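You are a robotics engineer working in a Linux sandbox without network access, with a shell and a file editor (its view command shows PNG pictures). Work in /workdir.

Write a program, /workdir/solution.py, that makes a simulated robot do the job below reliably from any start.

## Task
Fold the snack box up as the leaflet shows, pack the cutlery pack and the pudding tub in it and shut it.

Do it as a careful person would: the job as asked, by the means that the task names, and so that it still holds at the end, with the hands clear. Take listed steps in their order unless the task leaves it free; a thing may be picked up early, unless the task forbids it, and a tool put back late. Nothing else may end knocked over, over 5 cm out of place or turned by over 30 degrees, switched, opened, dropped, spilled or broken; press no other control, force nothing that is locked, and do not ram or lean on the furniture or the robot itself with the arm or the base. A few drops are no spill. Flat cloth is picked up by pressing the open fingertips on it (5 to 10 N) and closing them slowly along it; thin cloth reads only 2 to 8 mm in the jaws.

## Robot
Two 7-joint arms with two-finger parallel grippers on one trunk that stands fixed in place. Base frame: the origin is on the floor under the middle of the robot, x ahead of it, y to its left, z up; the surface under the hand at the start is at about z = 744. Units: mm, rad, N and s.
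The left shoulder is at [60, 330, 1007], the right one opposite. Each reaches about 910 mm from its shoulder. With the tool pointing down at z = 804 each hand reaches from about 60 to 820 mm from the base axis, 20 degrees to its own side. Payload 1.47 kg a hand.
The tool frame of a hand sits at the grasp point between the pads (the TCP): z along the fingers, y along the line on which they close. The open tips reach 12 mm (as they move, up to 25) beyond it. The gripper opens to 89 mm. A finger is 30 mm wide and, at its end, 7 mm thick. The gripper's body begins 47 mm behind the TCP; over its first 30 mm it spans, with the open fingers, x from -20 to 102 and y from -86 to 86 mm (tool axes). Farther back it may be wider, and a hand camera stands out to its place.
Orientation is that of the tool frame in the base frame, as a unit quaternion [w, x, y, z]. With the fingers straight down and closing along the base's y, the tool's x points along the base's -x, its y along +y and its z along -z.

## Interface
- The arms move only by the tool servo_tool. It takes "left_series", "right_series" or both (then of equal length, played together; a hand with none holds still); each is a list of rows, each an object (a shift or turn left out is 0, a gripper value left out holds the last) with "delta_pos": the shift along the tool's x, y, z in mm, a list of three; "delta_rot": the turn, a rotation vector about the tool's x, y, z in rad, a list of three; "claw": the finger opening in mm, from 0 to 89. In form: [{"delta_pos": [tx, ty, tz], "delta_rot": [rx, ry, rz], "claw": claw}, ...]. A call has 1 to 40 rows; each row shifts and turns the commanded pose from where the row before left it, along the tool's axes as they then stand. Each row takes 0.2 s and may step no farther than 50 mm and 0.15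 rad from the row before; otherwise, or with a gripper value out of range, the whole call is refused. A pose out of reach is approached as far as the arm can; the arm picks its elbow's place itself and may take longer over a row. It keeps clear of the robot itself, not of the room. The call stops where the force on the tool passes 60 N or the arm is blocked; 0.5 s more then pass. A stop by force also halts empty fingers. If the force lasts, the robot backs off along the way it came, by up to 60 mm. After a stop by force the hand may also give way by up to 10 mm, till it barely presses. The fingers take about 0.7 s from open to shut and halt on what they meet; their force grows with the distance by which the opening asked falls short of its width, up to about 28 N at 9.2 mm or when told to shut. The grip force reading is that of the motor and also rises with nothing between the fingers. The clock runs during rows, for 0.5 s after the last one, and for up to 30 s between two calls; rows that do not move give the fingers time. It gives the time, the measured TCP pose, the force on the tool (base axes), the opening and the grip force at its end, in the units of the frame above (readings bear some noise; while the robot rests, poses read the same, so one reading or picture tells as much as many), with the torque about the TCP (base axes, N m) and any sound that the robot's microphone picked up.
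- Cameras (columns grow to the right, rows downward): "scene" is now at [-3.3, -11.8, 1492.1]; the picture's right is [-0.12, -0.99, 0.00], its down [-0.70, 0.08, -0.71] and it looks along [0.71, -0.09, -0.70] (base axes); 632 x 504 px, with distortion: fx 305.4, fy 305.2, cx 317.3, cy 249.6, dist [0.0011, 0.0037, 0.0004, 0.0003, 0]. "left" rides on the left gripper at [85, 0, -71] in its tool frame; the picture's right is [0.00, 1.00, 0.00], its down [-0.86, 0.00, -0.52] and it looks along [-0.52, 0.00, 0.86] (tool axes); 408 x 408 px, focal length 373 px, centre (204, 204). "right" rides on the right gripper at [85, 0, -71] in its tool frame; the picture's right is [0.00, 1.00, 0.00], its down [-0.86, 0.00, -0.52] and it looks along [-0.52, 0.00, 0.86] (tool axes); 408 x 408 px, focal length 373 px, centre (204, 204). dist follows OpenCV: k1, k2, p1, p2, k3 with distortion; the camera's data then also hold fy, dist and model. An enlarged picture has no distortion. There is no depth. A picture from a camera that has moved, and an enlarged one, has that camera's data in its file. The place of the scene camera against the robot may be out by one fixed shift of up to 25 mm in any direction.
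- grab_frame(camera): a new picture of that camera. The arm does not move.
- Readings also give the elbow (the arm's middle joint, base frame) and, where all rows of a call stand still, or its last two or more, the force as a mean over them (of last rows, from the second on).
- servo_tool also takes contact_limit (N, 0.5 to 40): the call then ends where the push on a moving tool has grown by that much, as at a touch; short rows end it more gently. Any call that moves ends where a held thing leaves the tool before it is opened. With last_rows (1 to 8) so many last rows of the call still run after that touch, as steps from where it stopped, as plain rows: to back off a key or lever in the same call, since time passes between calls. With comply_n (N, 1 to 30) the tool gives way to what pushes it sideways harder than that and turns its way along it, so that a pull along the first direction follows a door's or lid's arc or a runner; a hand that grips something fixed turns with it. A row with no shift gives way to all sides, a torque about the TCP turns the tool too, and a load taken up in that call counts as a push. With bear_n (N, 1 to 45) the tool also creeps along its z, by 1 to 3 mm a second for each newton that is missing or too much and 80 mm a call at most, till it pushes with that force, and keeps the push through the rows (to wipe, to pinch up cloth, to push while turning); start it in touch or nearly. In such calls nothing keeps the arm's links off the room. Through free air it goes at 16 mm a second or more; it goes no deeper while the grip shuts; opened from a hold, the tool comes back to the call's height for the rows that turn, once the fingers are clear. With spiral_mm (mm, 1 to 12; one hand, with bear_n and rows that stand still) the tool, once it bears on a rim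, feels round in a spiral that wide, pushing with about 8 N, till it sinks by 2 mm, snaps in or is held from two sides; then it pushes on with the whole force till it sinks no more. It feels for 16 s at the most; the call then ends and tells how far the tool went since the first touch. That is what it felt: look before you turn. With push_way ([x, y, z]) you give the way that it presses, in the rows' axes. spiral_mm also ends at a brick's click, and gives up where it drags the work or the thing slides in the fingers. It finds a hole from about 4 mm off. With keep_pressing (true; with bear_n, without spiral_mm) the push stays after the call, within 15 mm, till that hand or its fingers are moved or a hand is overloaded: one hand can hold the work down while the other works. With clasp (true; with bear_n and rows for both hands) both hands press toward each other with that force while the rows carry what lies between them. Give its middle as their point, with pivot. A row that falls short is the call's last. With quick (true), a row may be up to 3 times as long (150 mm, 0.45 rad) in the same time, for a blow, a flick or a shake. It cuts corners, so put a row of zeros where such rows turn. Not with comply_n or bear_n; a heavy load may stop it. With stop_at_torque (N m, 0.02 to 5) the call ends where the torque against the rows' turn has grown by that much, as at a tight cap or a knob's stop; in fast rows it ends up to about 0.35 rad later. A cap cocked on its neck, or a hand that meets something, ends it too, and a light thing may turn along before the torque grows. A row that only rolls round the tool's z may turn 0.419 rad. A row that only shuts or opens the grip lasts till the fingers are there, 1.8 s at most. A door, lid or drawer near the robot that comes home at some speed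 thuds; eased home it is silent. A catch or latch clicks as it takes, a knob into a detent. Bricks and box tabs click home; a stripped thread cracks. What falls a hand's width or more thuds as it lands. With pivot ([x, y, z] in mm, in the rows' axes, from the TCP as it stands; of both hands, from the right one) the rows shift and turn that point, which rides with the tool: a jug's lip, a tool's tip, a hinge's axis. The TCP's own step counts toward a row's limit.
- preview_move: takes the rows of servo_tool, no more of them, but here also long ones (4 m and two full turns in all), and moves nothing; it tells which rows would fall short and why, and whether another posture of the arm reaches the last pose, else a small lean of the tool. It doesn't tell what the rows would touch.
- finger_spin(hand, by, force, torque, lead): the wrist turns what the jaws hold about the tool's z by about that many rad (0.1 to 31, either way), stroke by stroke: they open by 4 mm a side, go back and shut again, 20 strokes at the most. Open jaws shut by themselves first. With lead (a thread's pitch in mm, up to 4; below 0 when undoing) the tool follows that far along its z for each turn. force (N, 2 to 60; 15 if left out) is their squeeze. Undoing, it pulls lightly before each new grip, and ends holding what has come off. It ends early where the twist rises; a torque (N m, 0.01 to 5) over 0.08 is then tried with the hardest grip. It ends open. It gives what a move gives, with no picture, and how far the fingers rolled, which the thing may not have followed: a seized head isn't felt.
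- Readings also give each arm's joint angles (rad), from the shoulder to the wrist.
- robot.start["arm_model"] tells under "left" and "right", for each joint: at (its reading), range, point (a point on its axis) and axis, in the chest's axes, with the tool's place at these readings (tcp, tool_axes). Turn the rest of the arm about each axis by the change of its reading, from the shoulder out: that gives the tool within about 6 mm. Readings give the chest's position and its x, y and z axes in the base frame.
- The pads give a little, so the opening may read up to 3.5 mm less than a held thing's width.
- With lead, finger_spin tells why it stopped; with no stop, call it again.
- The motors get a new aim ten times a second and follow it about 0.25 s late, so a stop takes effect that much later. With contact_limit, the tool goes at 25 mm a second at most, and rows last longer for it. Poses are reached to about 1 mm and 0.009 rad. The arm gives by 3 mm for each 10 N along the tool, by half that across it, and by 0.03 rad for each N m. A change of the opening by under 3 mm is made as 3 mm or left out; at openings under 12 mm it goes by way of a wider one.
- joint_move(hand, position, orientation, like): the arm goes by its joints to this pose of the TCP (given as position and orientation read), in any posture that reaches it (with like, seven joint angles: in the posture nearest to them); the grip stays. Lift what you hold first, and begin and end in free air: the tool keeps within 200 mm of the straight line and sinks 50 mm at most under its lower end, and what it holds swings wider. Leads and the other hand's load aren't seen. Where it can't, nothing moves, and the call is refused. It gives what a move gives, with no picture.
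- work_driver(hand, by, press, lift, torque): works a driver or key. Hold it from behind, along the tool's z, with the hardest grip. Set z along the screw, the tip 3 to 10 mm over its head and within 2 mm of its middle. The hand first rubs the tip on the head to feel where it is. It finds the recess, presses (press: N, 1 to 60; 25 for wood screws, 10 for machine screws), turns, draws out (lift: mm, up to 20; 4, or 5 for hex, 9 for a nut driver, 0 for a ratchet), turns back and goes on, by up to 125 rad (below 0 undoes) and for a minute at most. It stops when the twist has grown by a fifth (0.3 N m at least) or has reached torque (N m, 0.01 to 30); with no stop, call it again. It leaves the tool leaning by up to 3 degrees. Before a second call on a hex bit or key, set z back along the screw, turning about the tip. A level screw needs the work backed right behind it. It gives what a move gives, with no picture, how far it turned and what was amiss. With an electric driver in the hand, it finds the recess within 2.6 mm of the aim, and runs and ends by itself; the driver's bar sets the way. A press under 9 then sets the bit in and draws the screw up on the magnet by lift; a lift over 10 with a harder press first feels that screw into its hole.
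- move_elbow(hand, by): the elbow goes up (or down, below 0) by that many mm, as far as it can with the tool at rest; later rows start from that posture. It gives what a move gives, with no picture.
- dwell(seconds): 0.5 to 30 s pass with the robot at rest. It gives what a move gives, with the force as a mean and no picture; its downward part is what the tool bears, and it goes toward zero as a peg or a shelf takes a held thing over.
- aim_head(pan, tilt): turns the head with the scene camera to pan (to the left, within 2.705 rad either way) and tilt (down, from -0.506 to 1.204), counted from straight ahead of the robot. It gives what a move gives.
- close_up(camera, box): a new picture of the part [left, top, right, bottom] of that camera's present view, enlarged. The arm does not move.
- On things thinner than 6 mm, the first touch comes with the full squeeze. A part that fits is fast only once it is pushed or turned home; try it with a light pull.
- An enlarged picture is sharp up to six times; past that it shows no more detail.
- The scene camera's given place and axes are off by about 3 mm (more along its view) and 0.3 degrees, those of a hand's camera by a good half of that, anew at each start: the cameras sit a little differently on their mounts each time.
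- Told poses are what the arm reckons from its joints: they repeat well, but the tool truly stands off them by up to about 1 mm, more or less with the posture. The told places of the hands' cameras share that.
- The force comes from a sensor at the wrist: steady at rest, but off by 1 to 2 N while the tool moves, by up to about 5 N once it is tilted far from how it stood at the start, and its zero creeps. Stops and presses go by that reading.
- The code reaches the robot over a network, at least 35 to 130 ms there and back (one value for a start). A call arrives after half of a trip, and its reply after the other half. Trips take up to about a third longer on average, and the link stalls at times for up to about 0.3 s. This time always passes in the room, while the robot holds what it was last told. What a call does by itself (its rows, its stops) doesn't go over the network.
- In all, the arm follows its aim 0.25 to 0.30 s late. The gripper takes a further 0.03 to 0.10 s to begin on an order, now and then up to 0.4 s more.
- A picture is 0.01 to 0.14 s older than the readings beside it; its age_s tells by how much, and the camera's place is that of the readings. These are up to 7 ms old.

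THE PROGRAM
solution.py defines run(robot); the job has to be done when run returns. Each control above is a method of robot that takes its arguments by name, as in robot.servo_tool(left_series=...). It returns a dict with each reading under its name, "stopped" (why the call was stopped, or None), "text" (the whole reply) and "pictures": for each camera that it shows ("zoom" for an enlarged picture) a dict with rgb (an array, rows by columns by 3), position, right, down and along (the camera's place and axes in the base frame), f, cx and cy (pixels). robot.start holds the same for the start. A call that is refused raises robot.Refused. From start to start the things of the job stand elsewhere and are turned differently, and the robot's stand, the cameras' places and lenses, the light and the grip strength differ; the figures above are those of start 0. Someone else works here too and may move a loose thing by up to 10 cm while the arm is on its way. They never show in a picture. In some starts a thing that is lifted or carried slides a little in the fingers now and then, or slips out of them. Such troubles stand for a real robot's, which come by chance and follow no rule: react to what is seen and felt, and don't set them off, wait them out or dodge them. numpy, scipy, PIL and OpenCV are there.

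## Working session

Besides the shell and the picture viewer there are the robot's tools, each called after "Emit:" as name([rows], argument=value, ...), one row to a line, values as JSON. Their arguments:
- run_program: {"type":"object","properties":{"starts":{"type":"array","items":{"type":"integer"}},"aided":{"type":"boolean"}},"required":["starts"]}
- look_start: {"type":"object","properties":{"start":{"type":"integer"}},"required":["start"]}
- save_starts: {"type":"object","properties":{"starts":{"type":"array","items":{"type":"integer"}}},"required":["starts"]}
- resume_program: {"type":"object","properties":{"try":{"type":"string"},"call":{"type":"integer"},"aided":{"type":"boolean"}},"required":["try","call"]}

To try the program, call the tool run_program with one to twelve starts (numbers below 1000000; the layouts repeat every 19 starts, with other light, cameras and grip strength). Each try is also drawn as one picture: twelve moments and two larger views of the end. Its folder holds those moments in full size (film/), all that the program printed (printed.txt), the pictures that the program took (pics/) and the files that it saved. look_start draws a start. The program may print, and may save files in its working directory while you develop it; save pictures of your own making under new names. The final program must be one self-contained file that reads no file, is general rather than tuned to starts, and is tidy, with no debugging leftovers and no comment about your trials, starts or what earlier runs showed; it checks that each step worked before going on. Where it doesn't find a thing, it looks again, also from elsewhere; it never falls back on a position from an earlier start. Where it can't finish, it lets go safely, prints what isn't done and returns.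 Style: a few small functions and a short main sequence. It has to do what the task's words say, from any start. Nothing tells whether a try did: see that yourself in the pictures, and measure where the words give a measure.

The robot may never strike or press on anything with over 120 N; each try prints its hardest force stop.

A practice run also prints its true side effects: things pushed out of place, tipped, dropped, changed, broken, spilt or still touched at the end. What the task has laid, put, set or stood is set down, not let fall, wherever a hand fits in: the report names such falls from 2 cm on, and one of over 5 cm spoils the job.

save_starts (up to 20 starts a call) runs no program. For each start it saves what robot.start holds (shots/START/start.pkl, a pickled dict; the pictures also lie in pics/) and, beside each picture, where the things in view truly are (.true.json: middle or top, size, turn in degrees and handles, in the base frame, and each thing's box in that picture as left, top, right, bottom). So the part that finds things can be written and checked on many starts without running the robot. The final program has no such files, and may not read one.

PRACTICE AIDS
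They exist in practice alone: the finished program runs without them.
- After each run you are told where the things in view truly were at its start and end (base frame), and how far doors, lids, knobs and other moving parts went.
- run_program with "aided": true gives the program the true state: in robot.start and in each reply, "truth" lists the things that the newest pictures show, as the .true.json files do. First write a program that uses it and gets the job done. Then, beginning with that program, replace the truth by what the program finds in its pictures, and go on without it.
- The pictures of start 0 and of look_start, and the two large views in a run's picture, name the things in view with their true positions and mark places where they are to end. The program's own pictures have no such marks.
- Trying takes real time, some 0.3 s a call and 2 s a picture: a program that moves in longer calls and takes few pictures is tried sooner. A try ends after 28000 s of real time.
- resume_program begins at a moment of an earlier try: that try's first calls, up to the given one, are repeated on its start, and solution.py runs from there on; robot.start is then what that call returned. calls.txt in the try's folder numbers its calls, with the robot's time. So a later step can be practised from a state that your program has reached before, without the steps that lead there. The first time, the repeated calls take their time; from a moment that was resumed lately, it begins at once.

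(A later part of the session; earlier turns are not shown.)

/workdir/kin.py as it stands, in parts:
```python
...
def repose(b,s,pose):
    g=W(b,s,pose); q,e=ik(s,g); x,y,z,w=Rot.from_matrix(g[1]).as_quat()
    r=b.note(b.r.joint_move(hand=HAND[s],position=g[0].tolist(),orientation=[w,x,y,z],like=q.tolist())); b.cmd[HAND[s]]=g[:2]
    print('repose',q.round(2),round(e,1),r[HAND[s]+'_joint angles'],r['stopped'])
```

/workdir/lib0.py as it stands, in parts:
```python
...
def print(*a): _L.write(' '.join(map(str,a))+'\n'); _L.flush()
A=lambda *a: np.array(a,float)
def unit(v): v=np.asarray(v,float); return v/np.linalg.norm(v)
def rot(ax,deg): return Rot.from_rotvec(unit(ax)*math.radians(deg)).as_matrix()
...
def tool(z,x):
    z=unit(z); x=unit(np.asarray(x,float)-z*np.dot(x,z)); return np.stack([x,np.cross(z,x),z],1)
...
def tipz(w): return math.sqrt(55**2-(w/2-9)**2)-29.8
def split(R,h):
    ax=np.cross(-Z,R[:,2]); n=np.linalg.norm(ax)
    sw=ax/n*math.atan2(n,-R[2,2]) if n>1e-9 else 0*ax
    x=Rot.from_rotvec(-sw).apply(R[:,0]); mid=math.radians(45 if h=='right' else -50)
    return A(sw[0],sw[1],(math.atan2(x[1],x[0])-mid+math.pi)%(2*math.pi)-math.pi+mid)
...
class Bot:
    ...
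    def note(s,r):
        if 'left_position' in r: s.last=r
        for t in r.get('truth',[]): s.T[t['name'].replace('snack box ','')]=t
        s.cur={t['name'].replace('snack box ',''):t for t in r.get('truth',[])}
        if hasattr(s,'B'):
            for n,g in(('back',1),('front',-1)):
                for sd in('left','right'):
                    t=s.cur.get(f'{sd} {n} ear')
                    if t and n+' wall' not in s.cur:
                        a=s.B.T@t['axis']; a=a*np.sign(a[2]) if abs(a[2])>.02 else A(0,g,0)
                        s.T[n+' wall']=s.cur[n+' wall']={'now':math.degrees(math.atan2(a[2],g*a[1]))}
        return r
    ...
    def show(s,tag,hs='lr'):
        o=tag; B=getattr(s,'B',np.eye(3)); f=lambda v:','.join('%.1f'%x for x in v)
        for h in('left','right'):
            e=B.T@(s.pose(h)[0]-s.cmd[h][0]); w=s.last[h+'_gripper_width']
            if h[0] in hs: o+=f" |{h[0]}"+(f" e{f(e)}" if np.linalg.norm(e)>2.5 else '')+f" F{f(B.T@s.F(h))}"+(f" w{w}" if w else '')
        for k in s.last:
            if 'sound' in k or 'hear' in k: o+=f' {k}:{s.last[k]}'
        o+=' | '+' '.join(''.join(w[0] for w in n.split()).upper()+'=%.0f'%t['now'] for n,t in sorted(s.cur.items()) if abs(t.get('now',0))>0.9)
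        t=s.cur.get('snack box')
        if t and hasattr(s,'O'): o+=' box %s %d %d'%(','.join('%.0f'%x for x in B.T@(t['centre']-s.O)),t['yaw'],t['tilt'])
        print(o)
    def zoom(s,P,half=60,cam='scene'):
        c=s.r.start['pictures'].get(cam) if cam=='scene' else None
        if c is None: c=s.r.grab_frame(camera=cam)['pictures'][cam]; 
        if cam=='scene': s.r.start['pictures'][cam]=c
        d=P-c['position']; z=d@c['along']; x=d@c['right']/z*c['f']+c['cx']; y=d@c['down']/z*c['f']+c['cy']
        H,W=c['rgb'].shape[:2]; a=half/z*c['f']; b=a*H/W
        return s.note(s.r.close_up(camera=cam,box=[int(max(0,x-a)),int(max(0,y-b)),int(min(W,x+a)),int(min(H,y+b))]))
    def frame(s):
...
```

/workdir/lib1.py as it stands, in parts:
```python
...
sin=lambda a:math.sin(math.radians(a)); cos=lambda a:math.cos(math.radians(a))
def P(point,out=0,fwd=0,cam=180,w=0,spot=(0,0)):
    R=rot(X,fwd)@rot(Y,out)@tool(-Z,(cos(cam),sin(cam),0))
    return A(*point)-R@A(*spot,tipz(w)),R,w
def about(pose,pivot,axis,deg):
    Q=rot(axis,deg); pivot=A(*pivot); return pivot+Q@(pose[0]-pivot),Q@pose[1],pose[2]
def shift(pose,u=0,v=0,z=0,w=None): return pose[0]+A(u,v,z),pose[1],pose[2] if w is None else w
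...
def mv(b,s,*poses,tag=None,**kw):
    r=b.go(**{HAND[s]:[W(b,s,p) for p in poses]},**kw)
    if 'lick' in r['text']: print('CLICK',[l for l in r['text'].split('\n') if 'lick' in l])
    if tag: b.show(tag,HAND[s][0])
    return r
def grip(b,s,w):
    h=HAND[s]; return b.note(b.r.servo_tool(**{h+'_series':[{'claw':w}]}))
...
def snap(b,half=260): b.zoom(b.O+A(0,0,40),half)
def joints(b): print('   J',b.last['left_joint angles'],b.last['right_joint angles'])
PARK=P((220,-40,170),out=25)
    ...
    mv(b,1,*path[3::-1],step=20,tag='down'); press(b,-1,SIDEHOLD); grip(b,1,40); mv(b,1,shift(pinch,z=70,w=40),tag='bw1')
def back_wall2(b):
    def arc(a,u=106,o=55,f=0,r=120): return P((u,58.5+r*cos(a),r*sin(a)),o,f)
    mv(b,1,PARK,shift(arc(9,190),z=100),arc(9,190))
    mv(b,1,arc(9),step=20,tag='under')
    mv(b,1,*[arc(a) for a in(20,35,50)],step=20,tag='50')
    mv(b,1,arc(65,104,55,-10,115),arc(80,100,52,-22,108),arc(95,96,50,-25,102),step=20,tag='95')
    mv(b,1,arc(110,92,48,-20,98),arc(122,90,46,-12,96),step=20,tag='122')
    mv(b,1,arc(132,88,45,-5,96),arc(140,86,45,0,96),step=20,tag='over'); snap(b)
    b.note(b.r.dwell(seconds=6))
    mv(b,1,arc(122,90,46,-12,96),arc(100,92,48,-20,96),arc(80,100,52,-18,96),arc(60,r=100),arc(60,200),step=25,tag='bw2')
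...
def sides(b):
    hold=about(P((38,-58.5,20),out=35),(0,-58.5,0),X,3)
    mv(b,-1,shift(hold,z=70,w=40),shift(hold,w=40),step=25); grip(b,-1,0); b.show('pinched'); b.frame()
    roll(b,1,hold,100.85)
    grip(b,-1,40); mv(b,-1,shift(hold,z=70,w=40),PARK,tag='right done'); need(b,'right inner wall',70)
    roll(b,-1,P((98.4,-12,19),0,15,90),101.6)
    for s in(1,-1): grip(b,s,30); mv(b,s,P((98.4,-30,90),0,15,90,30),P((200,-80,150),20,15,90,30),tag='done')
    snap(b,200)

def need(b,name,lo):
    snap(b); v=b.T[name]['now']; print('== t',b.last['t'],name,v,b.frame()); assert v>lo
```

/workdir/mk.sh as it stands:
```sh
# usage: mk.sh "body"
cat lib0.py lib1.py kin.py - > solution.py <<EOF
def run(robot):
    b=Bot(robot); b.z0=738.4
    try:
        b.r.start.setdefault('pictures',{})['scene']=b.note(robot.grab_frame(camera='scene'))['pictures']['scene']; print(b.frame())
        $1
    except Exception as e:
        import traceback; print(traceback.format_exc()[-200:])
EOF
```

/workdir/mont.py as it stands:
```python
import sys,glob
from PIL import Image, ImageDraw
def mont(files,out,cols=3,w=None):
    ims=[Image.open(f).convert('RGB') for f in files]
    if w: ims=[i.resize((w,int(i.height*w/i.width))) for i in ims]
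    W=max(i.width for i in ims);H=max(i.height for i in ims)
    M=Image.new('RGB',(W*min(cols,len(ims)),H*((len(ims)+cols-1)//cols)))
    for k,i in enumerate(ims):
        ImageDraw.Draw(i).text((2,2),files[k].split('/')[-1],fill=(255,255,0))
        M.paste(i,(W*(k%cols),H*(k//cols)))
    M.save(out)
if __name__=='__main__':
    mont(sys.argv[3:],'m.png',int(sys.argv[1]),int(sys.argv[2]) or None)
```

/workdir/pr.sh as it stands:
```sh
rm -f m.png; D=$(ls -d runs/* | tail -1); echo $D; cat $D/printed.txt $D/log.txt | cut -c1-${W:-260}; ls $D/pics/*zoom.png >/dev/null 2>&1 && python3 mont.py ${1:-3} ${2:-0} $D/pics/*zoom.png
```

```bash
cd /workdir && cat >> lib1.py <<'E'
def nudge(b):
    def arc(a,u=106,o=55,f=0,r=120): return P((u,58.5+r*cos(a),r*sin(a)),o,f)
    repose(b,1,shift(PARK,v=150))
    mv(b,1,arc(48,180,52,0,110),arc(48,100,52,0,96))
    mv(b,1,arc(65,100,52,-10,96),arc(80,100,52,-18,96),arc(94,96,50,-22,96),step=15,tag='nudge')
    b.note(b.r.dwell(seconds=3))
    mv(b,1,arc(80,100,52,-18,96),arc(60,r=100),arc(60,200),step=25,tag='nudged'); snap(b); b.show('n')
E
python3 - <<'E'
s=open('/workdir/lib1.py').read()
s=s.replace("b.show('pinched'); b.frame()\n    roll","b.show('pinched'); b.frame(); nudge(b)\n    roll")
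s=s.replace("need(b,'right inner wall',70)","need(b,'right wall top',70)")
s=s.replace("hold=about(P((38,-58.5,20),out=35),(0,-58.5,0),X,3)","hold=P((38,-58.5,20),out=30)")
open('/workdir/lib1.py','w').write(s)
E
sh mk.sh "sides(b)"
```

```text
(no output)
```

Emit:
resume_program(try="029_start10", call=92, aided=true)

```text
start 10: the program ran to its end; ended at 195 s after 30 calls; force stops 0; side effects: snack box right front ear is still touched; picture: runs/031_start10/film.png
truly, at the start (base frame, mm): snack box middle [490.0, -201.0, 739.0], turned -92.0 degrees; cutlery pack middle [656.0, 57.0, 755.0], turned 11.0 degrees; snack box inside top [494.0, -201.0, 740.0], turned -92.0 degrees; pudding tub middle [751.0, 156.0, 764.0], turned -77.0 degrees; snack box right outer wall middle [484.0, -333.0, 739.0], turned to -0.0 degrees (shut 90.0, open 0.0); snack box right back ear middle [572.0, -329.0, 739.0], turned to 0.0 degrees (shut 90.0, open 0.0); snack box right wall top middle [483.0, -366.0, 739.0], turned to -0.0 degrees (shut 90.0, open 0.0); snack box back wall middle [579.0, -205.0, 739.0], turned to -0.0 degrees (shut 90.0, open 0.0); snack box right inner wall middle [481.0, -399.0, 739.0], turned to 0.0 degrees (shut 90.0, open 0.0); snack box right front ear middle [397.0, -321.0, 739.0], turned to -0.0 degrees (shut 90.0, open 0.0); snack box right lid wing middle [664.0, -324.0, 739.0], turned to 0.0 degrees (shut 90.0, open 0.0); snack box front wall middle [401.0, -197.0, 739.0], turned to 0.0 degrees (shut 90.0, open 0.0); snack box lid middle [668.0, -209.0, 739.0], turned to 0.0 degrees (shut 90.0, open 0.0); snack box left inner wall middle [498.0, -3.0, 739.0], turned to 0.0 degrees (shut 90.0, open 0.0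); snack box left back ear middle [583.0, -80.0, 739.0], turned to 0.0 degrees (shut 90.0, open 0.0); snack box left outer wall middle [496.0, -69.0, 739.0], turned to -0.0 degrees (shut 90.0, open 0.0)
truly, at the end (base frame, mm): snack box middle [488.0, -225.0, 739.0], turned -95.0 degrees; snack box inside top [492.0, -225.0, 740.0], turned -95.0 degrees; pudding tub middle [768.0, 161.0, 764.0], turned -70.0 degrees; snack box right front ear middle [448.0, -321.0, 768.0], turned to 89.6 degrees (shut 90.0, open 0.0); snack box right outer wall middle [477.0, -357.0, 740.0], turned to 2.4 degrees (shut 90.0, open 0.0); snack box right back ear middle [520.0, -334.0, 773.0], turned to 73.9 degrees (shut 90.0, open 0.0); snack box right wall top middle [475.0, -389.0, 743.0], turned to 30.7 degrees (shut 90.0, open 0.0); snack box right inner wall middle [472.0, -417.0, 761.0], turned to -0.8 degrees (shut 90.0, open 0.0); snack box front wall middle [430.0, -220.0, 770.0], turned to 90.4 degrees (shut 90.0, open 0.0); snack box right lid wing middle [558.0, -347.0, 858.0], turned to 10.6 degrees (shut 90.0, open 0.0); snack box back wall middle [553.0, -230.0, 769.0], turned to 77.2 degrees (shut 90.0, open 0.0); snack box lid middle [572.0, -232.0, 856.0], turned to 1.2 degrees (shut 90.0, open 0.0); snack box left lid wing middle [581.0, -116.0, 857.0], turned to 0.5 degrees (shut 90.0, open 0.0); snack box left inner wall middle [504.0, -28.0, 741.0], turned to 0.6 degrees (shut 90.0, open 0.0); snack box left front ear middle [462.0, -113.0, 768.0], turned to 64.7 degrees (shut 90.0, open 0.0); snack box left wall top middle [502.0, -60.0, 740.0], turned to 1.0 degrees (shut 90.0, open 0.0)
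truly, parts that move: snack box right outer wall turns from 90 (shut) to 0 (open) degrees: -0 at the start, -0.9 to 11.6 on the way, 2.4 at the end; snack box right back ear turns from 90 (shut) to 0 (open) degrees: 0 at the start, 0 to 74 on the way, 73.9 at the end; snack box right wall top turns from 90 (shut) to 0 (open) degrees: -0 at the start, -0 to 30.7 on the way, 30.7 at the end; snack box back wall turns from 90 (shut) to 0 (open) degrees: -0 at the start, -0 to 91.8 on the way, 77.2 at the end; snack box right inner wall turns from 90 (shut) to 0 (open) degrees: 0 at the start, -0.8 to 8.6 on the way, -0.8 at the end; snack box right front ear turns from 90 (shut) to 0 (open) degrees: -0 at the start, -0 to 89.8 on the way, 89.6 at the end; snack box right lid wing turns from 90 (shut) to 0 (open) degrees: 0 at the start, 0 to 24.8 on the way, 10.6 at the end; snack box front wall turns from 90 (shut) to 0 (open) degrees: 0 at the start, 0 to 91.9 on the way, 90.4 at the end
```

```bash
cd /workdir && W=170 sh pr.sh 4 400
```

```text
runs/031_start10
(array([ 487. , -226.8,  738.4]), -95.35)
pinched |l F-0.7,-0.8,-1.1 w2.0 |r F0.1,0.0,0.0 w60.0 | BW=64 FW=90 LBE=76 LFE=65 LWT=1 RBE=74 RFE=78 RLW=1 box -1,-0,1 -95 0
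repose [-0.5   0.35  0.09  1.72  0.41  1.25 -2.06] 0.0 [-0.499, 0.346, 0.087, 1.724, 0.408, 1.246, -2.063] None
nudge |r F2.4,2.0,-0.2 | BW=92 FW=92 LBE=76 LFE=64 LWT=1 L=6 RBE=74 RFE=78 RLW=25 box 1,-1,4 -96 2
nudged |r F0.4,0.1,0.5 | BW=79 FW=90 LBE=76 LFE=64 LWT=1 L=1 RBE=74 RFE=78 RLW=11 box -0,1,1 -95 0
n |l F-1.5,-0.9,0.6 w2.0 |r F0.4,0.1,0.5 | BW=79 FW=90 LBE=76 LFE=64 LWT=1 L=1 RBE=74 RFE=78 RLW=11 box -0,1,1 -95 0
tilt |l F-1.5,-1.6,1.7 w2.0 | BW=78 FW=87 LBE=76 LFE=65 LOW=11 LWT=1 RBE=74 RFE=78 RLW=11 box -1,2,21 -95 11
repose [-0.68 -0.05  0.01  2.3   0.65  1.1  -1.01] 0.0 [-0.627, -0.054, -0.038, 2.299, 0.651, 1.093, -1.016] None
under |r F0.5,-0.2,0.4 | BW=78 FW=88 LBE=76 LFE=67 LOW=11 LWT=1 L=1 RBE=74 RFE=78 box -1,2,21 -95 11
   J [0.141, 0.744, 0.78, 2.016, 0.559, 0.136, -1.548] [-0.63, 0.401, -0.012, 2.276, 0.955, 1.03, -1.414]
lower |l F-1.4,-1.1,2.8 w2.0 | BW=77 FW=90 LBE=76 LFE=65 LWT=1 L=1 RBE=74 RFE=78 RIW=9 RLW=11 ROW=12 RWT=9 box -0,1,2 -95 0
72 |r F-0.2,-0.1,0.0 | BW=77 FW=90 LBE=76 LFE=65 LWT=1 L=1 RBE=74 RFE=78 RLW=11 ROW=2 RWT=31 box -0,1,1 -95 0
up |r F0.1,-0.1,0.0 w45.2 | BW=77 FW=90 LBE=76 LFE=65 LWT=1 L=1 RBE=74 RFE=78 RLW=11 ROW=2 RWT=31 box -0,1,1 -95 0
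half |r F0.1,-0.1,0.1 w45.2 | BW=77 FW=90 LBE=76 LFE=65 LWT=1 L=1 RBE=74 RFE=78 RLW=11 ROW=2 RWT=31 box -0,1,1 -95 0
down |r F0.2,-0.2,0.3 w36.4 | BW=77 FW=90 LBE=76 LFE=65 LWT=1 L=1 RBE=74 RFE=84 RLW=11 ROW=2 RWT=31 box -0,1,1 -95 0
   J [0.457, 0.663, 0.457, 1.916, 0.417, 0.297, -1.264] [-0.525, 0.079, 0.511, 2.698, -0.415, 0.127, 0.471]
w28 |r F0.1,-0.2,0.2 w28.4 | BW=77 FW=90 LBE=76 LFE=65 LWT=1 L=1 RBE=74 RFE=85 RLW=11 ROW=2 RWT=31 box -0,1,1 -95 0
w20 |r F0.1,-0.5,0.0 w20.4 | BW=77 FW=90 LBE=76 LFE=65 LWT=1 L=1 RBE=74 RFE=85 RLW=11 ROW=2 RWT=31 box -0,1,1 -95 0
w13 |r F-0.2,-0.1,0.0 w13.2 | BW=77 FW=90 LBE=76 LFE=65 LWT=1 L=1 RBE=74 RFE=85 RLW=11 ROW=2 RWT=31 box -0,1,1 -95 0
shut |r F-1.1,-2.4,4.7 w2.0 | BW=77 FW=90 LBE=76 LFE=65 LWT=1 L=1 RBE=74 RFE=90 RLW=11 ROW=2 RWT=31 box -1,1,1 -95 0
 [-0.543, 0.086, 0.492, 2.705, -0.426, 0.108, 0.449]
right_elbow: [134.2, -346.0, 1295.1]
right joints allow a turn about the tool's z of: [2.793, -4.189]
chest position: [-0.1, 0.1, 1007.0]
chest axes: [[1.0, 0.0, 0.0001], [0.0, 1.0, -0.0001], [-0.0001, 0.0001, 1.0]]
head pan, tilt: [-0.134, 0.888]
shut |l F-1.1,0.1,0.6 w2.0 |r F-1.0,-1.8,4.3 w2.0 | BW=77 FW=90 LBE=76 LFE=65 LWT=1 L=1 RBE=74 RFE=90 RLW=11 ROW=2 RWT=31 box -1,1,1 -95 0
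right done |l F-0.3,-0.5,-0.8 | BW=77 FW=90 LBE=76 LFE=65 LWT=1 L=1 RBE=74 RFE=90 RLW=11 ROW=2 RWT=31 box -1,1,1 -95 0
== t 194.8 right wall top 30.7 (array([ 488.1, -225.1,  738.4]), -94.72)
n need
    snap(b); v=b.T[name]['now']; print('== t',b.last['t'],name,v,b.frame()); assert v>lo
                                                                                    ^^^^
AssertionError
```

```bash
cd /workdir && cp lib1.py lib1_old.py && python3 - <<'E'
s=open('/workdir/lib1.py').read()
s=s[:s.index('def back_wall2')]
s+='''
def need(b,name,lo):
    snap(b); v=b.T[name]['now']; print('== t',b.last['t'],name,v,b.frame()); assert v>lo
def wait(b,t): b.note(b.r.dwell(seconds=t))
def behind(a,u=None,r=None):
    K=A((9,106,55,0,120),(50,106,55,0,120),(65,104,55,-10,115),(80,100,52,-22,108),(95,96,50,-25,102),(110,92,48,-20,98),(122,90,46,-12,96),(140,86,45,0,96),(160,84,42,8,96))
    u0,o,f,r0=(np.interp(a,K[:,0],K[:,i]) for i in range(1,5)); r=r or r0
    return P((u or u0,58.5+r*cos(a),r*sin(a)),o,f)
def back_wall2(b,peak=150):
    mv(b,1,PARK,shift(behind(9,190),z=100),behind(9,190))
    mv(b,1,*[behind(a) for a in(9,20,35,50,65,80,95,110,122,135,peak)],step=20,tag='over'); snap(b)
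    wait(b,20); b.show('held')
    mv(b,1,*[behind(a) for a in(135,122,110,95)],step=20); mv(b,1,behind(75),step=5,turn=.03)
    mv(b,1,behind(60),behind(60,200),step=25,tag='bw2')
def ear_point(g,a,r=42,h=33,wall=82):
    return A(98.5,g*(58.5+h*cos(wall)),h*sin(wall))+r*cos(a)*X+r*sin(a)*A(0,-g*sin(wall),cos(wall))
def ears(b,s):
    path=[P(ear_point(1,a),o,f,c,spot=(15,0)) for a,o,f,c in((-35,50,0,225),(5,50,3,225),(30,50,10,225),(70,45,22,215),(110,40,25,195),(135,38,26,185),(160,38,27,180))]
    repose(b,s,shift(path[0],u=70,z=80)); mv(b,s,shift(path[0],u=30,z=10))
    mv(b,s,*path,step=15,tag='be'); snap(b,200); wait(b,10)
    mv(b,s,*path[5:2:-1],shift(path[3],u=25,z=50),step=20,tag='be rest')
    path=[P(ear_point(-1,a),38,spot=(15,0)) for a in(-50,10,40,70,100,125,149)]
    mv(b,s,shift(path[0],u=20,z=55),path[0]); mv(b,s,*path[1:],step=15,tag='fe'); snap(b,200); wait(b,10)
    mv(b,s,*path[5:2:-1],shift(path[3],u=35,z=55),step=20,tag='fe rest')
def holding(lean): return about(P((42,-58.5,20),out=30),(0,-58.5,0),X,lean)
def side(b,s,pivot,tilt):
    hold=holding(8)
    repose(b,-s,shift(hold,u=40,z=120)); mv(b,-s,shift(hold,z=70,w=44),shift(hold,w=44),step=25); grip(b,-s,0); b.show('pinched'); print(b.frame())
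    mv(b,-s,about(hold,(pivot,0,0),Y,tilt),step=10,turn=.05,tag='tilt')
    O,B=b.O,b.B; Q=rot(Y,-s*tilt); c=A(-s*pivot,0,0); b.O,b.B=O+B@(c-Q@c),B@Q
    ears(b,s)
    def arc(a,o,r=100): return P((100.85+r*cos(a),-12,r*sin(a)),o,15,90)
    repose(b,s,shift(arc(0,45),u=70,z=110)); mv(b,s,shift(arc(-14,55),u=55)); mv(b,s,arc(-14,55),step=20,tag='under'); snap(b)
    mv(b,s,arc(5,50),arc(20,42),arc(35,32),arc(50,20),arc(65,10),arc(82,5),step=15,tag='raised'); snap(b,200); wait(b,10)
    mv(b,s,arc(65,10),arc(40,25),shift(arc(35,25),u=50,z=70),step=20,tag='rest')
    b.O,b.B=O,B
    mv(b,-s,hold,holding(-1),step=10,turn=.05,tag='lower')
def nudge(b):
    repose(b,1,shift(PARK,u=30,v=150,z=30))
    mv(b,1,behind(50,180),behind(50),behind(65),behind(80),behind(90),step=20,tag='nudge'); wait(b,5)
    mv(b,1,behind(75),step=4,turn=.03); mv(b,1,behind(60),shift(behind(60,200),z=80),step=25); snap(b); b.show('nudged')
def roll(b,s):
    def arc(a,o): return P((100.85+105*cos(a),-12,105*sin(a)),o,15,90)
    def fin(u,z,w): return P((u,-12,z),0,15,90,w,(0,-w/2))
    repose(b,s,shift(arc(35,25),u=50,z=110))
    mv(b,s,shift(arc(35,25),u=30),arc(35,25),arc(50,18),arc(65,5),arc(72,0),step=20,tag='72')
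    mv(b,s,fin(133,100,45),fin(110,104,45),step=12,tag='up')
    mv(b,s,fin(85,103,45),fin(68,90,45),fin(60,72,45),step=12,tag='half'); snap(b,200)
    mv(b,s,fin(60,55,45),fin(63,35,41),fin(68,22,36),step=5,contact_limit=10,tag='down'); snap(b,200)
    for w in(24,13): mv(b,s,fin(103-w,20,w),step=2,tag='w%d'%w)
    mv(b,s,P((98.4,-12,19),0,15,90),step=1,tag='shut'); r=grip(b,s,0); b.show('shut')
def sides(b):
    mv(b,-1,PARK); side(b,-1,152,15); grip(b,1,44); mv(b,1,shift(holding(0),z=70,w=44),PARK); need(b,'left outer wall',40)
    side(b,1,101,15); need(b,'right outer wall',40); nudge(b); b.frame(); roll(b,1)
    grip(b,-1,44); mv(b,-1,shift(holding(0),z=110,w=44),tag='right done'); need(b,'right wall top',70)
    roll(b,-1)
    for s in(1,-1): grip(b,s,30); mv(b,s,P((98.4,-30,90),0,15,90,30),P((200,-80,150),20,15,90,30),tag='done')
    snap(b,200)
'''
open('/workdir/lib1.py','w').write(s)
s=open('/workdir/lib0.py').read()
s=s.replace("""for n,t in sorted(s.cur.items()) if abs(t.get('now',0))>0.9)""","""for n,t in sorted(s.cur.items()) if abs(t.get('now',0)-s.said.get(n,0))>1.9 and not s.said.update({n:t['now']}))""").replace("s.T={};","s.T={}; s.said={};")
open('/workdir/lib0.py','w').write(s)
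E
sh mk.sh "press(b,-1,SIDEHOLD); grip(b,1,40); mv(b,1,shift(holding(6),z=70,w=40),tag='bw1'); b.frame(); back_wall2(b); need(b,'back wall',70); unpress(b,-1,SIDEHOLD); sides(b)"
```

```text
(no output)
```

Emit:
resume_program(try="025_start10", call=46, aided=true)

```text
start 10: the program ran to its end; ended at 342 s after 106 calls; force stops 0; side effects: none; picture: runs/032_start10/film.png
truly, at the start (base frame, mm): snack box middle [490.0, -201.0, 739.0], turned -92.0 degrees; cutlery pack middle [656.0, 57.0, 755.0], turned 11.0 degrees; snack box inside top [494.0, -201.0, 740.0], turned -92.0 degrees; pudding tub middle [751.0, 156.0, 764.0], turned -77.0 degrees; snack box right outer wall middle [484.0, -333.0, 739.0], turned to -0.0 degrees (shut 90.0, open 0.0); snack box right back ear middle [572.0, -329.0, 739.0], turned to 0.0 degrees (shut 90.0, open 0.0); snack box right wall top middle [483.0, -366.0, 739.0], turned to -0.0 degrees (shut 90.0, open 0.0); snack box back wall middle [579.0, -205.0, 739.0], turned to -0.0 degrees (shut 90.0, open 0.0); snack box right inner wall middle [481.0, -399.0, 739.0], turned to 0.0 degrees (shut 90.0, open 0.0); snack box right front ear middle [397.0, -321.0, 739.0], turned to -0.0 degrees (shut 90.0, open 0.0); snack box right lid wing middle [664.0, -324.0, 739.0], turned to 0.0 degrees (shut 90.0, open 0.0); snack box front wall middle [401.0, -197.0, 739.0], turned to 0.0 degrees (shut 90.0, open 0.0); snack box lid middle [668.0, -209.0, 739.0], turned to 0.0 degrees (shut 90.0, open 0.0); snack box left inner wall middle [498.0, -3.0, 739.0], turned to 0.0 degrees (shut 90.0, open 0.0); snack box left back ear middle [583.0, -80.0, 739.0], turned to 0.0 degrees (shut 90.0, open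 0.0); snack box left outer wall middle [496.0, -69.0, 739.0], turned to -0.0 degrees (shut 90.0, open 0.0)
truly, at the end (base frame, mm): snack box middle [491.0, -196.0, 739.0], turned -94.0 degrees; cutlery pack middle [656.0, 57.0, 755.0], turned 11.0 degrees; snack box inside top [495.0, -196.0, 740.0], turned -94.0 degrees; pudding tub middle [751.0, 156.0, 764.0], turned -77.0 degrees; snack box left wall top middle [498.0, -98.0, 802.0], turned to 77.4 degrees (shut 90.0, open 0.0); snack box right wall top middle [484.0, -295.0, 802.0], turned to 80.9 degrees (shut 90.0, open 0.0); snack box right lid wing middle [544.0, -316.0, 860.0], turned to 1.4 degrees (shut 90.0, open 0.0); snack box left lid wing middle [561.0, -85.0, 860.0], turned to 0.4 degrees (shut 90.0, open 0.0); snack box left front ear middle [463.0, -95.0, 771.0], turned to 89.5 degrees (shut 90.0, open 0.0); snack box right front ear middle [449.0, -292.0, 771.0], turned to 89.5 degrees (shut 90.0, open 0.0); snack box left outer wall middle [498.0, -95.0, 770.0], turned to 89.6 degrees (shut 90.0, open 0.0); snack box right outer wall middle [484.0, -297.0, 770.0], turned to 89.6 degrees (shut 90.0, open 0.0); snack box left inner wall middle [498.0, -100.0, 772.0], turned to 101.8 degrees (shut 90.0, open 0.0); snack box right inner wall middle [485.0, -292.0, 771.0], turned to 98.3 degrees (shut 90.0, open 0.0); snack box left back ear middle [531.0, -100.0, 769.0], turned to 89.5 degrees (shut 90.0, open 0.0); snack box front wall middle [430.0, -192.0, 770.0], turned to 84.8 degrees (shut 90.0, open 0.0)
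truly, parts that move: snack box right outer wall turns from 90 (shut) to 0 (open) degrees: -0 at the start, -0 to 90.4 on the way, 89.6 at the end; snack box right back ear turns from 90 (shut) to 0 (open) degrees: 0 at the start, -22.1 to 153.6 on the way, 89.5 at the end; snack box right wall top turns from 90 (shut) to 0 (open) degrees: -0 at the start, -0 to 101.3 on the way, 80.9 at the end; snack box back wall turns from 90 (shut) to 0 (open) degrees: -0 at the start, -0 to 95.2 on the way, 88.7 at the end; snack box right inner wall turns from 90 (shut) to 0 (open) degrees: 0 at the start, 0 to 103.8 on the way, 98.3 at the end; snack box right front ear turns from 90 (shut) to 0 (open) degrees: -0 at the start, -0 to 159.6 on the way, 89.5 at the end; snack box right lid wing turns from 90 (shut) to 0 (open) degrees: 0 at the start, 0 to 10.9 on the way, 1.4 at the end; snack box front wall turns from 90 (shut) to 0 (open) degrees: 0 at the start, 0 to 91.7 on the way, 84.8 at the end
```

```bash
cd /workdir && W=170 sh pr.sh 4 400
```

```text
runs/032_start10
(array([ 495.3, -199.5,  738.4]), -92.09)
press2 |l e1.7,1.9,7.0 F-1.9,-0.3,10.2 w60.8 | BW=29 FW=84 box 1,1,1 -92 0
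bw1 |r F-0.3,-0.4,0.3 w40.0 |  box 1,1,1 -92 0
over |r e0.6,2.2,2.7 F-0.8,4.2,5.7 | BW=146 LBE=-8 L=11 RBE=-8 RLW=7 box -0,-13,1 -96 0
held |l e2.2,1.7,7.2 F-1.1,-1.1,9.7 w60.8 |r F0.9,0.6,3.6 | BW=149 LBE=-22 L=6 RBE=-22 RLW=5 box -0,-13,1 -96 0
bw2 |r F-0.0,0.2,0.5 | BW=89 LBE=-10 RBE=-10 RLW=2 box -0,-13,1 -96 0
== t 116.7 back wall 89.4274724143986 (array([ 482.6, -198.7,  738.4]), -95.54)
repose [-0.05 -0.37 -0.08  2.69  0.7   0.83 -2.13] 0.0 [-0.03, -0.365, -0.103, 2.691, 0.696, 0.827, -2.128] None
pinched |l F-0.6,-0.6,-1.2 |r F0.5,-0.1,0.1 w2.0 | L=2 box -1,-1,1 -96 0
(array([ 481.9, -198.4,  738.4]), -95.54)
tilt |r F-0.3,-0.4,1.9 w2.0 | RIW=6 RWT=7 box 6,1,42 -96 15
repose [ 0.24  0.47  0.21  1.6   0.6   0.96 -2.35] 0.0 [0.229, 0.478, 0.23, 1.593, 0.59, 0.958, -2.346] None
be |l F-1.3,-0.5,0.3 | BW=65 FW=82 LBE=160 box -0,1,2 -96 15
be rest |l F-0.2,-0.5,-1.1 | LBE=96 box -0,1,2 -96 15
fe |l F-0.8,0.2,-0.3 | LFE=158 box 0,-0,1 -95 15
fe rest |l F0.1,-0.6,-0.9 | LFE=95 box -1,-0,2 -95 15
repose [ 0.45 -0.07  0.01  2.24  0.69  0.69 -0.24] 0.0 [0.422, -0.065, 0.044, 2.232, 0.686, 0.7, -0.236] None
under |l e-2.8,1.4,0.4 F-6.2,0.2,-1.4 | LIW=3 LOW=2 LWT=3 box 3,-0,1 -96 14
raised |l F-0.7,0.3,1.3 | LIW=6 LOW=85 LWT=6 box -0,-0,2 -96 15
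rest |l F-0.5,-0.3,0.6 | LIW=1 LOW=48 LWT=1 box -0,-0,2 -95 15
lower |r F0.4,-0.1,0.1 w2.0 | BW=68 FW=91 RBE=-7 RIW=1 box 1,0,1 -96 0
== t 199.2 left outer wall 46.7 (array([ 482.1, -198.2,  738.4]), -95.61)
repose [ 0.65  0.18  0.17  2.18  0.71  0.43 -1.5 ] 0.0 [0.693, 0.183, 0.126, 2.175, 0.717, 0.436, -1.499] None
pinched |l F-0.6,-1.0,-0.8 w2.0 |r F0.1,-0.1,0.3 | FW=82 box -0,-0,1 -95 0
(array([ 482.1, -198.3,  738.4]), -95.56)
tilt |l F-0.8,-0.8,-1.4 w2.0 | RWT=1 box -3,1,27 -95 15
repose [-0.45  0.26  0.09  1.87  0.6   1.25 -2.89] 0.0 [-0.431, 0.262, 0.066, 1.869, 0.6, 1.257, -2.885] None
be |r F0.9,-0.3,0.5 | RBE=154 box -1,2,1 -95 15
be rest |r F0.2,0.1,0.6 | BW=66 RBE=90 box -1,1,1 -95 15
fe |r F0.5,0.3,0.4 | RFE=159 box 0,-0,0 -96 15
fe rest |r F0.1,0.0,0.2 | RFE=95 box -1,1,1 -95 15
repose [-0.53 -0.2  -0.03  2.34  0.62  1.16 -0.9 ] 0.0 [-0.522, -0.197, -0.042, 2.334, 0.611, 1.159, -0.897] None
under |r e3.5,0.9,1.0 F5.7,0.9,0.7 | RIW=4 RWT=4 box -2,1,0 -95 14
raised |r F0.3,-0.1,0.6 | ROW=84 RWT=6 box 0,1,0 -95 15
rest |r F0.5,0.0,0.1 | RIW=1 ROW=48 box -1,1,1 -95 15
lower |l F-0.9,-1.1,3.9 w2.0 | FW=91 box 1,1,1 -96 0
== t 275.3 right outer wall 46.8 (array([ 482.6, -198.6,  738.4]), -95.39)
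repose [-0.5   0.3   0.07  1.71  0.4   1.31 -2.05] 0.0 [-0.51, 0.298, 0.082, 1.707, 0.401, 1.311, -2.042] None
nudge |r F0.9,1.1,0.7 | BW=92 L=6 RLW=11 RWT=1 box -2,-1,2 -96 1
nudged |l F0.2,-0.9,2.6 w2.0 |r F0.5,-0.2,0.5 | L=2 RLW=2 box -1,0,1 -95 0
repose [-0.49 -0.22 -0.03  2.44  0.62  0.97 -0.86] 0.0 [-0.473, -0.218, -0.047, 2.447, 0.613, 0.962, -0.855] None
72 |r F0.1,-0.5,0.0 | ROW=78 RWT=3 box -0,0,1 -95 0
up |r F0.1,-0.2,-0.2 w44.4 | ROW=90 box -0,0,1 -95 0
half |r e3.2,4.2,3.1 F8.9,0.5,5.6 w44.4 | RIW=13 RWT=67 box -7,5,1 -93 0
STOP stopped in row 5 (right hand): the force on the tool changed by as much as was asked; the 
down |r F1.0,-0.9,1.8 w40.8 | RIW=9 ROW=86 RWT=93 box -7,5,1 -93 0
w24 |r F-2.4,-0.2,4.2 w24.0 | BW=90 RFE=92 RIW=62 ROW=90 RWT=101 box -6,4,1 -94 0
w13 |r e-4.9,-1.0,1.2 F-8.5,-1.0,7.3 w16.8 | RFE=90 RIW=75 RWT=92 box -3,4,1 -94 0
shut |r e-5.2,-0.6,2.7 F-7.0,-6.6,20.2 w14.4 | RIW=85 RWT=85 box -3,4,1 -94 0
shut |l e4.2,-1.4,-0.2 F5.2,0.2,-0.7 w2.0 |r e-5.0,-0.6,2.7 F-6.8,-6.8,20.0 w14.0 |  box -3,4,1 -94 0
right done |l F-0.8,-1.0,-0.9 w44.0 | FW=85 L=-0 RIW=91 RWT=81 box -3,4,1 -94 0
== t 316.1 right wall top 80.7 (array([ 486.7, -196.1,  738.4]), -93.84)
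repose [ 0.49 -0.04  0.03  2.35  0.63  0.49 -0.11] 0.0 [0.555, -0.038, -0.031, 2.344, 0.621, 0.492, -0.105] None
72 |l F0.2,-0.3,1.7 | LOW=78 RIW=104 RWT=76 box 2,2,1 -95 0
up |l F-0.5,-0.1,1.5 w44.8 | LIW=3 LOW=89 LWT=4 box 2,2,1 -95 0
half |l F0.1,-0.5,2.4 w44.8 | LIW=10 LWT=76 box 2,2,1 -95 0
down |l F0.4,-0.1,2.7 w36.0 | LBE=93 LFE=91 LIW=53 LWT=96 box 2,3,1 -95 0
w24 |l F0.9,-0.2,2.0 w24.4 | LBE=90 LIW=63 box 2,2,1 -95 0
w13 |l F4.9,-0.2,1.5 w15.2 | LIW=84 LWT=86 box 2,2,1 -95 0
shut |l F1.5,-2.2,4.0 w6.8 | LIW=104 LWT=76 RIW=101 RWT=79 box 2,2,1 -95 0
shut |l F1.8,-2.4,3.5 w6.8 |r F-1.9,1.1,6.6 w6.4 |  box 2,2,1 -95 0
done |r F0.8,0.2,0.4 w30.4 | RWT=81 box 1,5,1 -94 0
done |l F-0.3,-1.0,-0.1 w30.4 | LIW=102 RIW=98 box -0,4,1 -94 0
```

View /workdir/m.png

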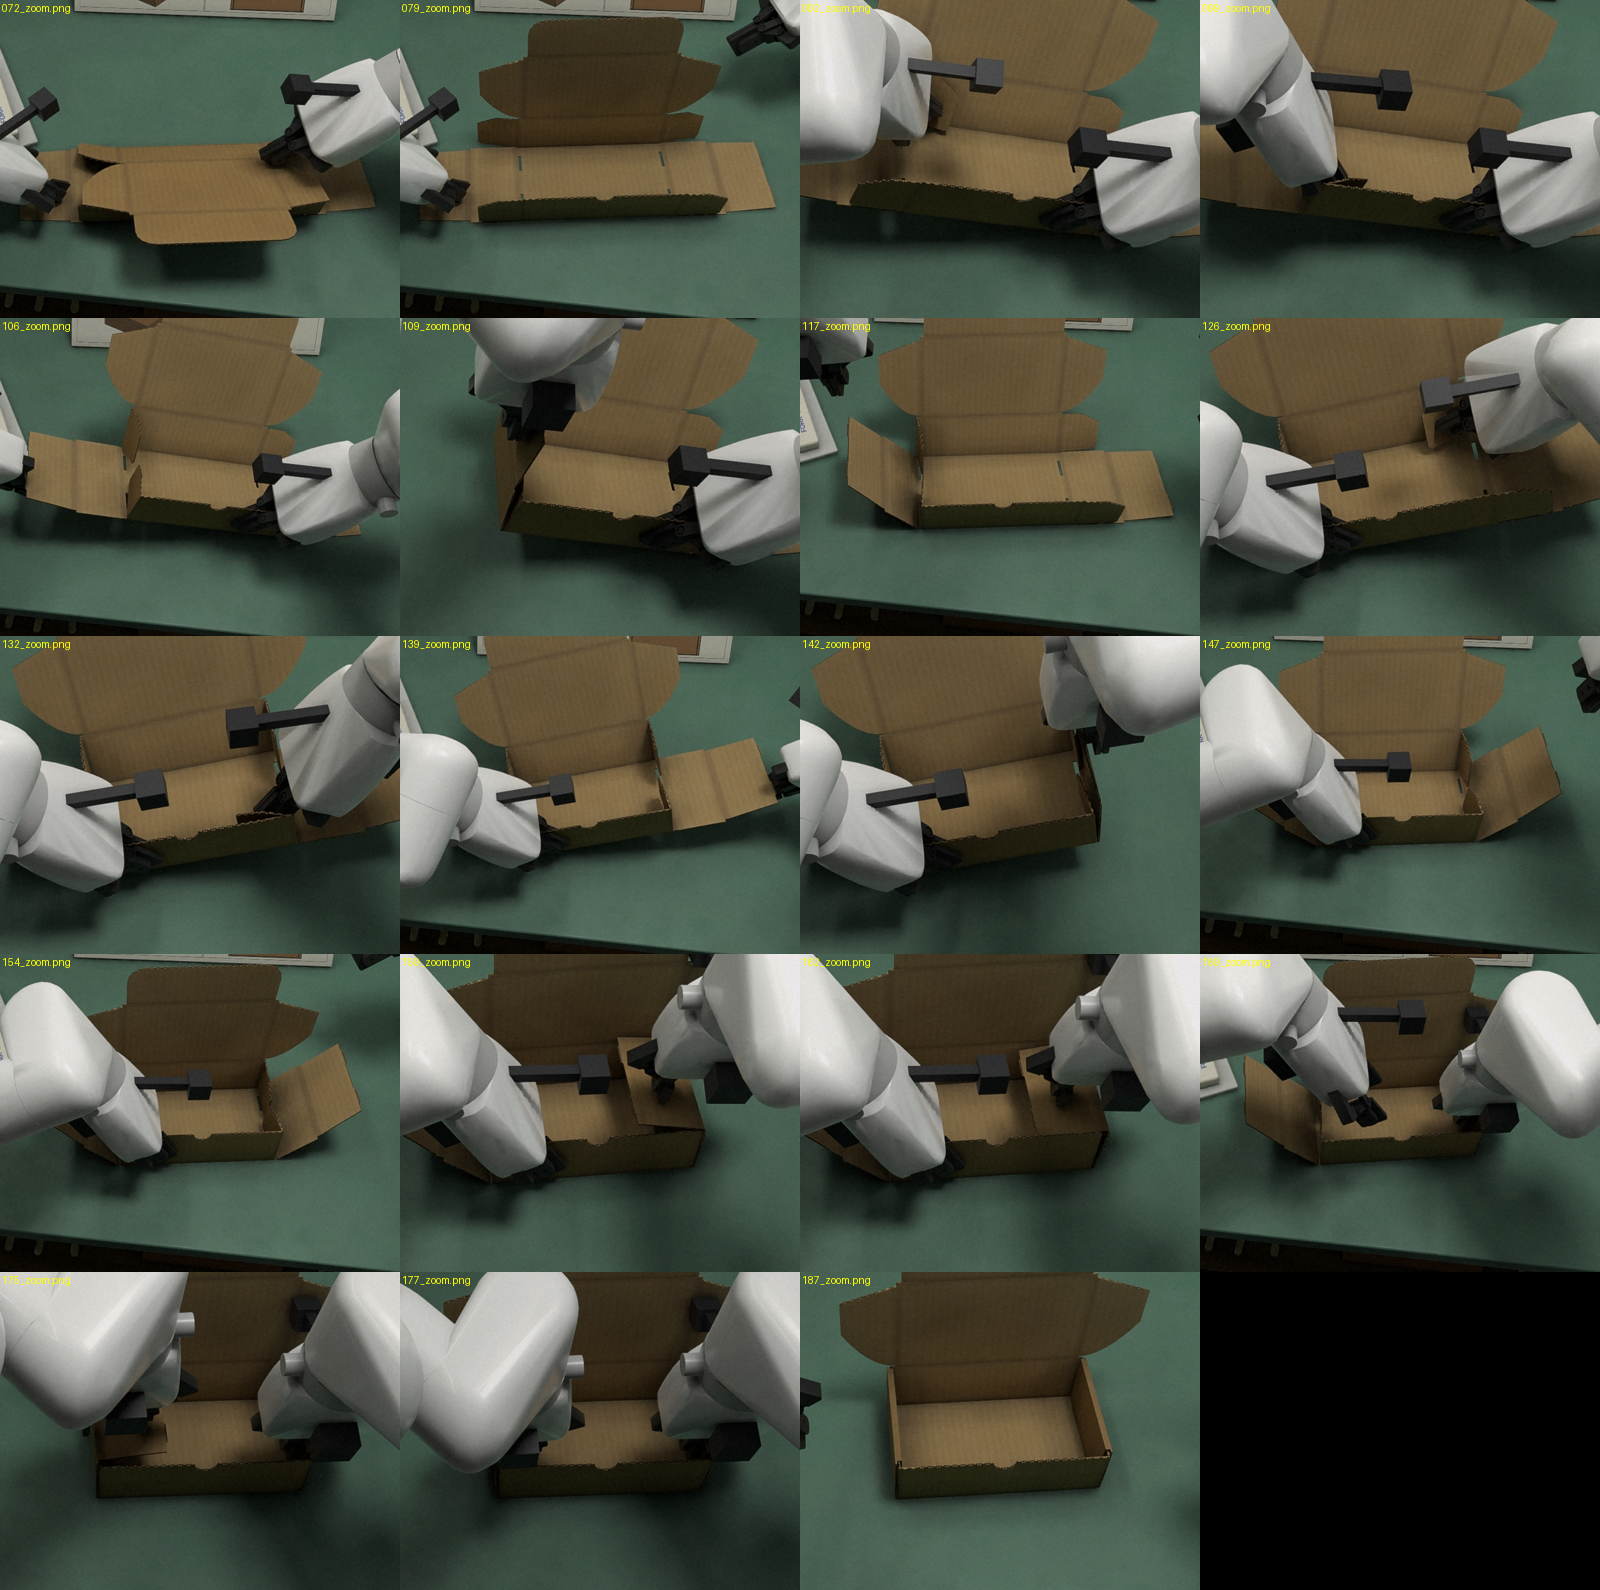

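```bash
cd /workdir && tail -32 runs/032*/calls.txt | cut -c1-110
```

```text
121 292.3 s servo_tool
122 292.4 s close_up
123 294.7 s joint_move
124 298.0 s servo_tool
125 299.5 s servo_tool
126 301.6 s servo_tool
127 301.7 s close_up
128 303.4 s servo_tool
129 303.6 s close_up
130 308.7 s servo_tool
131 310.0 s servo_tool
132 311.4 s servo_tool
133 312.3 s servo_tool
134 314.7 s servo_tool
135 316.1 s servo_tool
136 316.2 s close_up
137 318.7 s joint_move
138 322.0 s servo_tool
139 323.5 s servo_tool
140 326.3 s servo_tool
141 326.5 s close_up
142 329.4 s servo_tool
143 329.6 s close_up
144 330.9 s servo_tool
145 332.1 s servo_tool
146 334.2 s servo_tool
147 335.0 s servo_tool
148 336.5 s servo_tool
149 338.6 s servo_tool
150 339.6 s servo_tool
151 341.6 s servo_tool
152 341.7 s close_up
```

```bash
cd /workdir && python3 - <<'E'
s=open('/workdir/lib0.py').read()
s=s.replace("        if 'left_position' in r: s.last=r\n","        if 'left_position' in r: s.last=r\n        for l in r.get('text','').split('\\n'):\n            if any(k in l.lower() for k in('sound','hear','click','thud','microph')): print('  SOUND',l[:150],[k for k in r if not k.startswith(('left','right'))])\n")
open('/workdir/lib0.py','w').write(s)
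E
cat >> lib1.py <<'E'
def world(p,R,w): return A(*p)-R@A(0,0,tipz(w)),R,w
def unW(b,s,g):
    M=np.diag([s,1,1.]); return M@b.B.T@(g[0]-b.O),M@b.B.T@g[1]@np.diag([1,s,1.]),g[2]
def pack(b):
    t=b.T['cutlery pack']; c=A(*t['centre']); d=A(cos(t['yaw']),sin(t['yaw']),0); d*=np.sign(d@(c-A(60,330,0)))
    g=unW(b,-1,world(c-3*Z,tool(-Z*cos(15)+d*sin(15),d),32))
    repose(b,-1,shift(g,z=120)); mv(b,-1,shift(g,z=60,w=60),shift(g,w=60),step=20); grip(b,-1,28); b.show('got %.1f'%b.last['left_grasp_force'])
    put=P((0,34,16),15,30,180,32)
    mv(b,-1,shift(g,z=130,w=28),tag='lift'); mv(b,-1,shift(put,u=120,v=-120,z=120,w=28),shift(put,v=-50,z=90,w=28)); joints(b)
    mv(b,-1,shift(put,v=-10,z=40,w=28),shift(put,w=28),step=12,tag='put'); snap(b,200); grip(b,-1,40)
    mv(b,-1,shift(put,v=-15,z=30,w=40),shift(put,v=-50,z=110,w=40),shift(put,u=120,v=-120,z=120,w=40),step=20,tag='out'); snap(b,200); print(b.B.T@(b.T['cutlery pack']['centre']-b.O),b.T['cutlery pack']['yaw'],b.frame())
    c=A(*b.T['pudding tub']['centre']); d=unit((c-A(60,330,0))*A(1,1,0))
    g=unW(b,-1,world(c-6*Z+d*4,tool(-Z*cos(28)+d*sin(28),d),56))
    repose(b,-1,shift(g,z=120)); mv(b,-1,shift(g,z=60,w=85),shift(g,w=85),step=20); b.zoom(c,60)
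    for w in(58,55,52,49): grip(b,-1,w); b.show('got %.1f'%b.last['left_grasp_force'])
    put=P((0,-17,14),0,28,90,56)
    mv(b,-1,shift(g,z=130,w=w),tag='lift'); mv(b,-1,shift(put,u=120,v=-80,z=120,w=w),shift(put,v=-10,z=90,w=w)); joints(b)
    mv(b,-1,shift(put,z=60,w=w),shift(put,z=2,w=w),shift(put,v=16,z=2,w=w),shift(put,v=13,w=w),step=8,tag='put'); snap(b,200); grip(b,-1,70)
    mv(b,-1,shift(put,v=0,z=50,w=70),shift(put,v=-30,z=120,w=70),PARK,step=25,tag='out'); snap(b,200); print([b.B.T@(b.T[n]['centre']-b.O) for n in('cutlery pack','pudding tub')],b.frame())
LV=61
def hold_front(b,s):
    hold=holding(3); repose(b,s,shift(hold,u=40,v=-20,z=120)); mv(b,s,shift(hold,v=-10,z=70,w=30),shift(hold,w=30),step=25); grip(b,s,0); b.show('pinched'); print(b.frame())
def free_front(b,s): grip(b,s,24); mv(b,s,shift(holding(3),v=-6,z=55,w=24),shift(PARK,v=-80))
def flap(b):
    g=P((66,LV+1,200),62); path=[about(g,(0,LV+1,177),X,a) for a in range(0,111,10)]
    repose(b,1,shift(g,u=90,z=50)); mv(b,1,shift(g,u=50,z=28,w=50),shift(g,w=50),step=20); grip(b,1,0); b.show('flap'); joints(b)
    mv(b,1,*path,tag='rolled'); joints(b); snap(b); wait(b,4); mv(b,1,*path[:5:-1]); grip(b,1,20); g=path[6]
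    mv(b,1,(g[0]-60*g[1][:,2],g[1],20),tag='flap rest')
def wing(b,s):
    def jaw(u,v): w=max(0,LV+3-v); return P((u,v+w/2,128),60,0,180,w,(15,0))
    path=[jaw(136,LV+16),jaw(134,LV-4),jaw(126,LV-20),jaw(111,LV-32),jaw(94,LV-38),jaw(78,LV-37),jaw(67,LV-30),jaw(60,LV-20),jaw(59,LV-11)]
    repose(b,s,shift(path[0],u=70,z=50)); mv(b,s,shift(path[0],u=30,z=10)); joints(b)
    mv(b,s,*path[:3],step=10,tag='w45'); mv(b,s,*path[3:6],step=10,tag='w110'); mv(b,s,*path[6:],step=6,tag='w160'); snap(b,200); wait(b,10)
    mv(b,s,*path[7:3:-1],step=6); mv(b,s,shift(path[4],u=70,z=30),tag='wing rest')
def ridge(lid,flap,tilt,reach):
    top=A(0,60,62.7)+114.3*A(0,-sin(lid),cos(lid)); front=top+reach*A(0,-sin(lid+flap),cos(lid+flap))
    w=reach*sin(flap)/cos(lid-tilt)
    return P(front+w/2*A(0,cos(tilt),sin(tilt)),0,tilt,180,w+1.5)
def shut(b,s):
    def rear(lid,r,tilt,w): return P(A(0,60,62.7)+r*A(0,-sin(lid),cos(lid))+.75*A(0,cos(lid),sin(lid))-w/2*A(0,cos(tilt),sin(tilt)),0,tilt,180,w)
    repose(b,s,shift(rear(-10,100,-10,70),z=90))
    mv(b,s,rear(-10,100,-10,70),rear(10,100,-10,70),rear(30,92,-10,70),step=15,tag='l30')
    for a in((48,60,-10,42),(50,85,2,40),(52,112,14,34),(62,112,20,32),(72,108,24,30)):
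        mv(b,s,ridge(*a),step=5,tag=str(a)); snap(b,200)
    mv(b,s,rear(73,88,5,60),step=5,tag='open'); mv(b,s,rear(82,92,0,60),rear(90,92,0,60),step=4,tag='shut'); snap(b,200); wait(b,10)
    mv(b,s,rear(80,92,0,60),step=4); mv(b,s,shift(rear(80,92,0,60),z=100),PARK); snap(b,200); b.said={}; b.show('end')
def lid(b):
    hold_front(b,-1); flap(b); wing(b,1); free_front(b,-1); hold_front(b,1); wing(b,-1); free_front(b,1); snap(b); print('t',b.last['t'],b.frame()); shut(b,-1)
E
sh mk.sh "pack(b); lid(b)"
```

```text
(no output)
```

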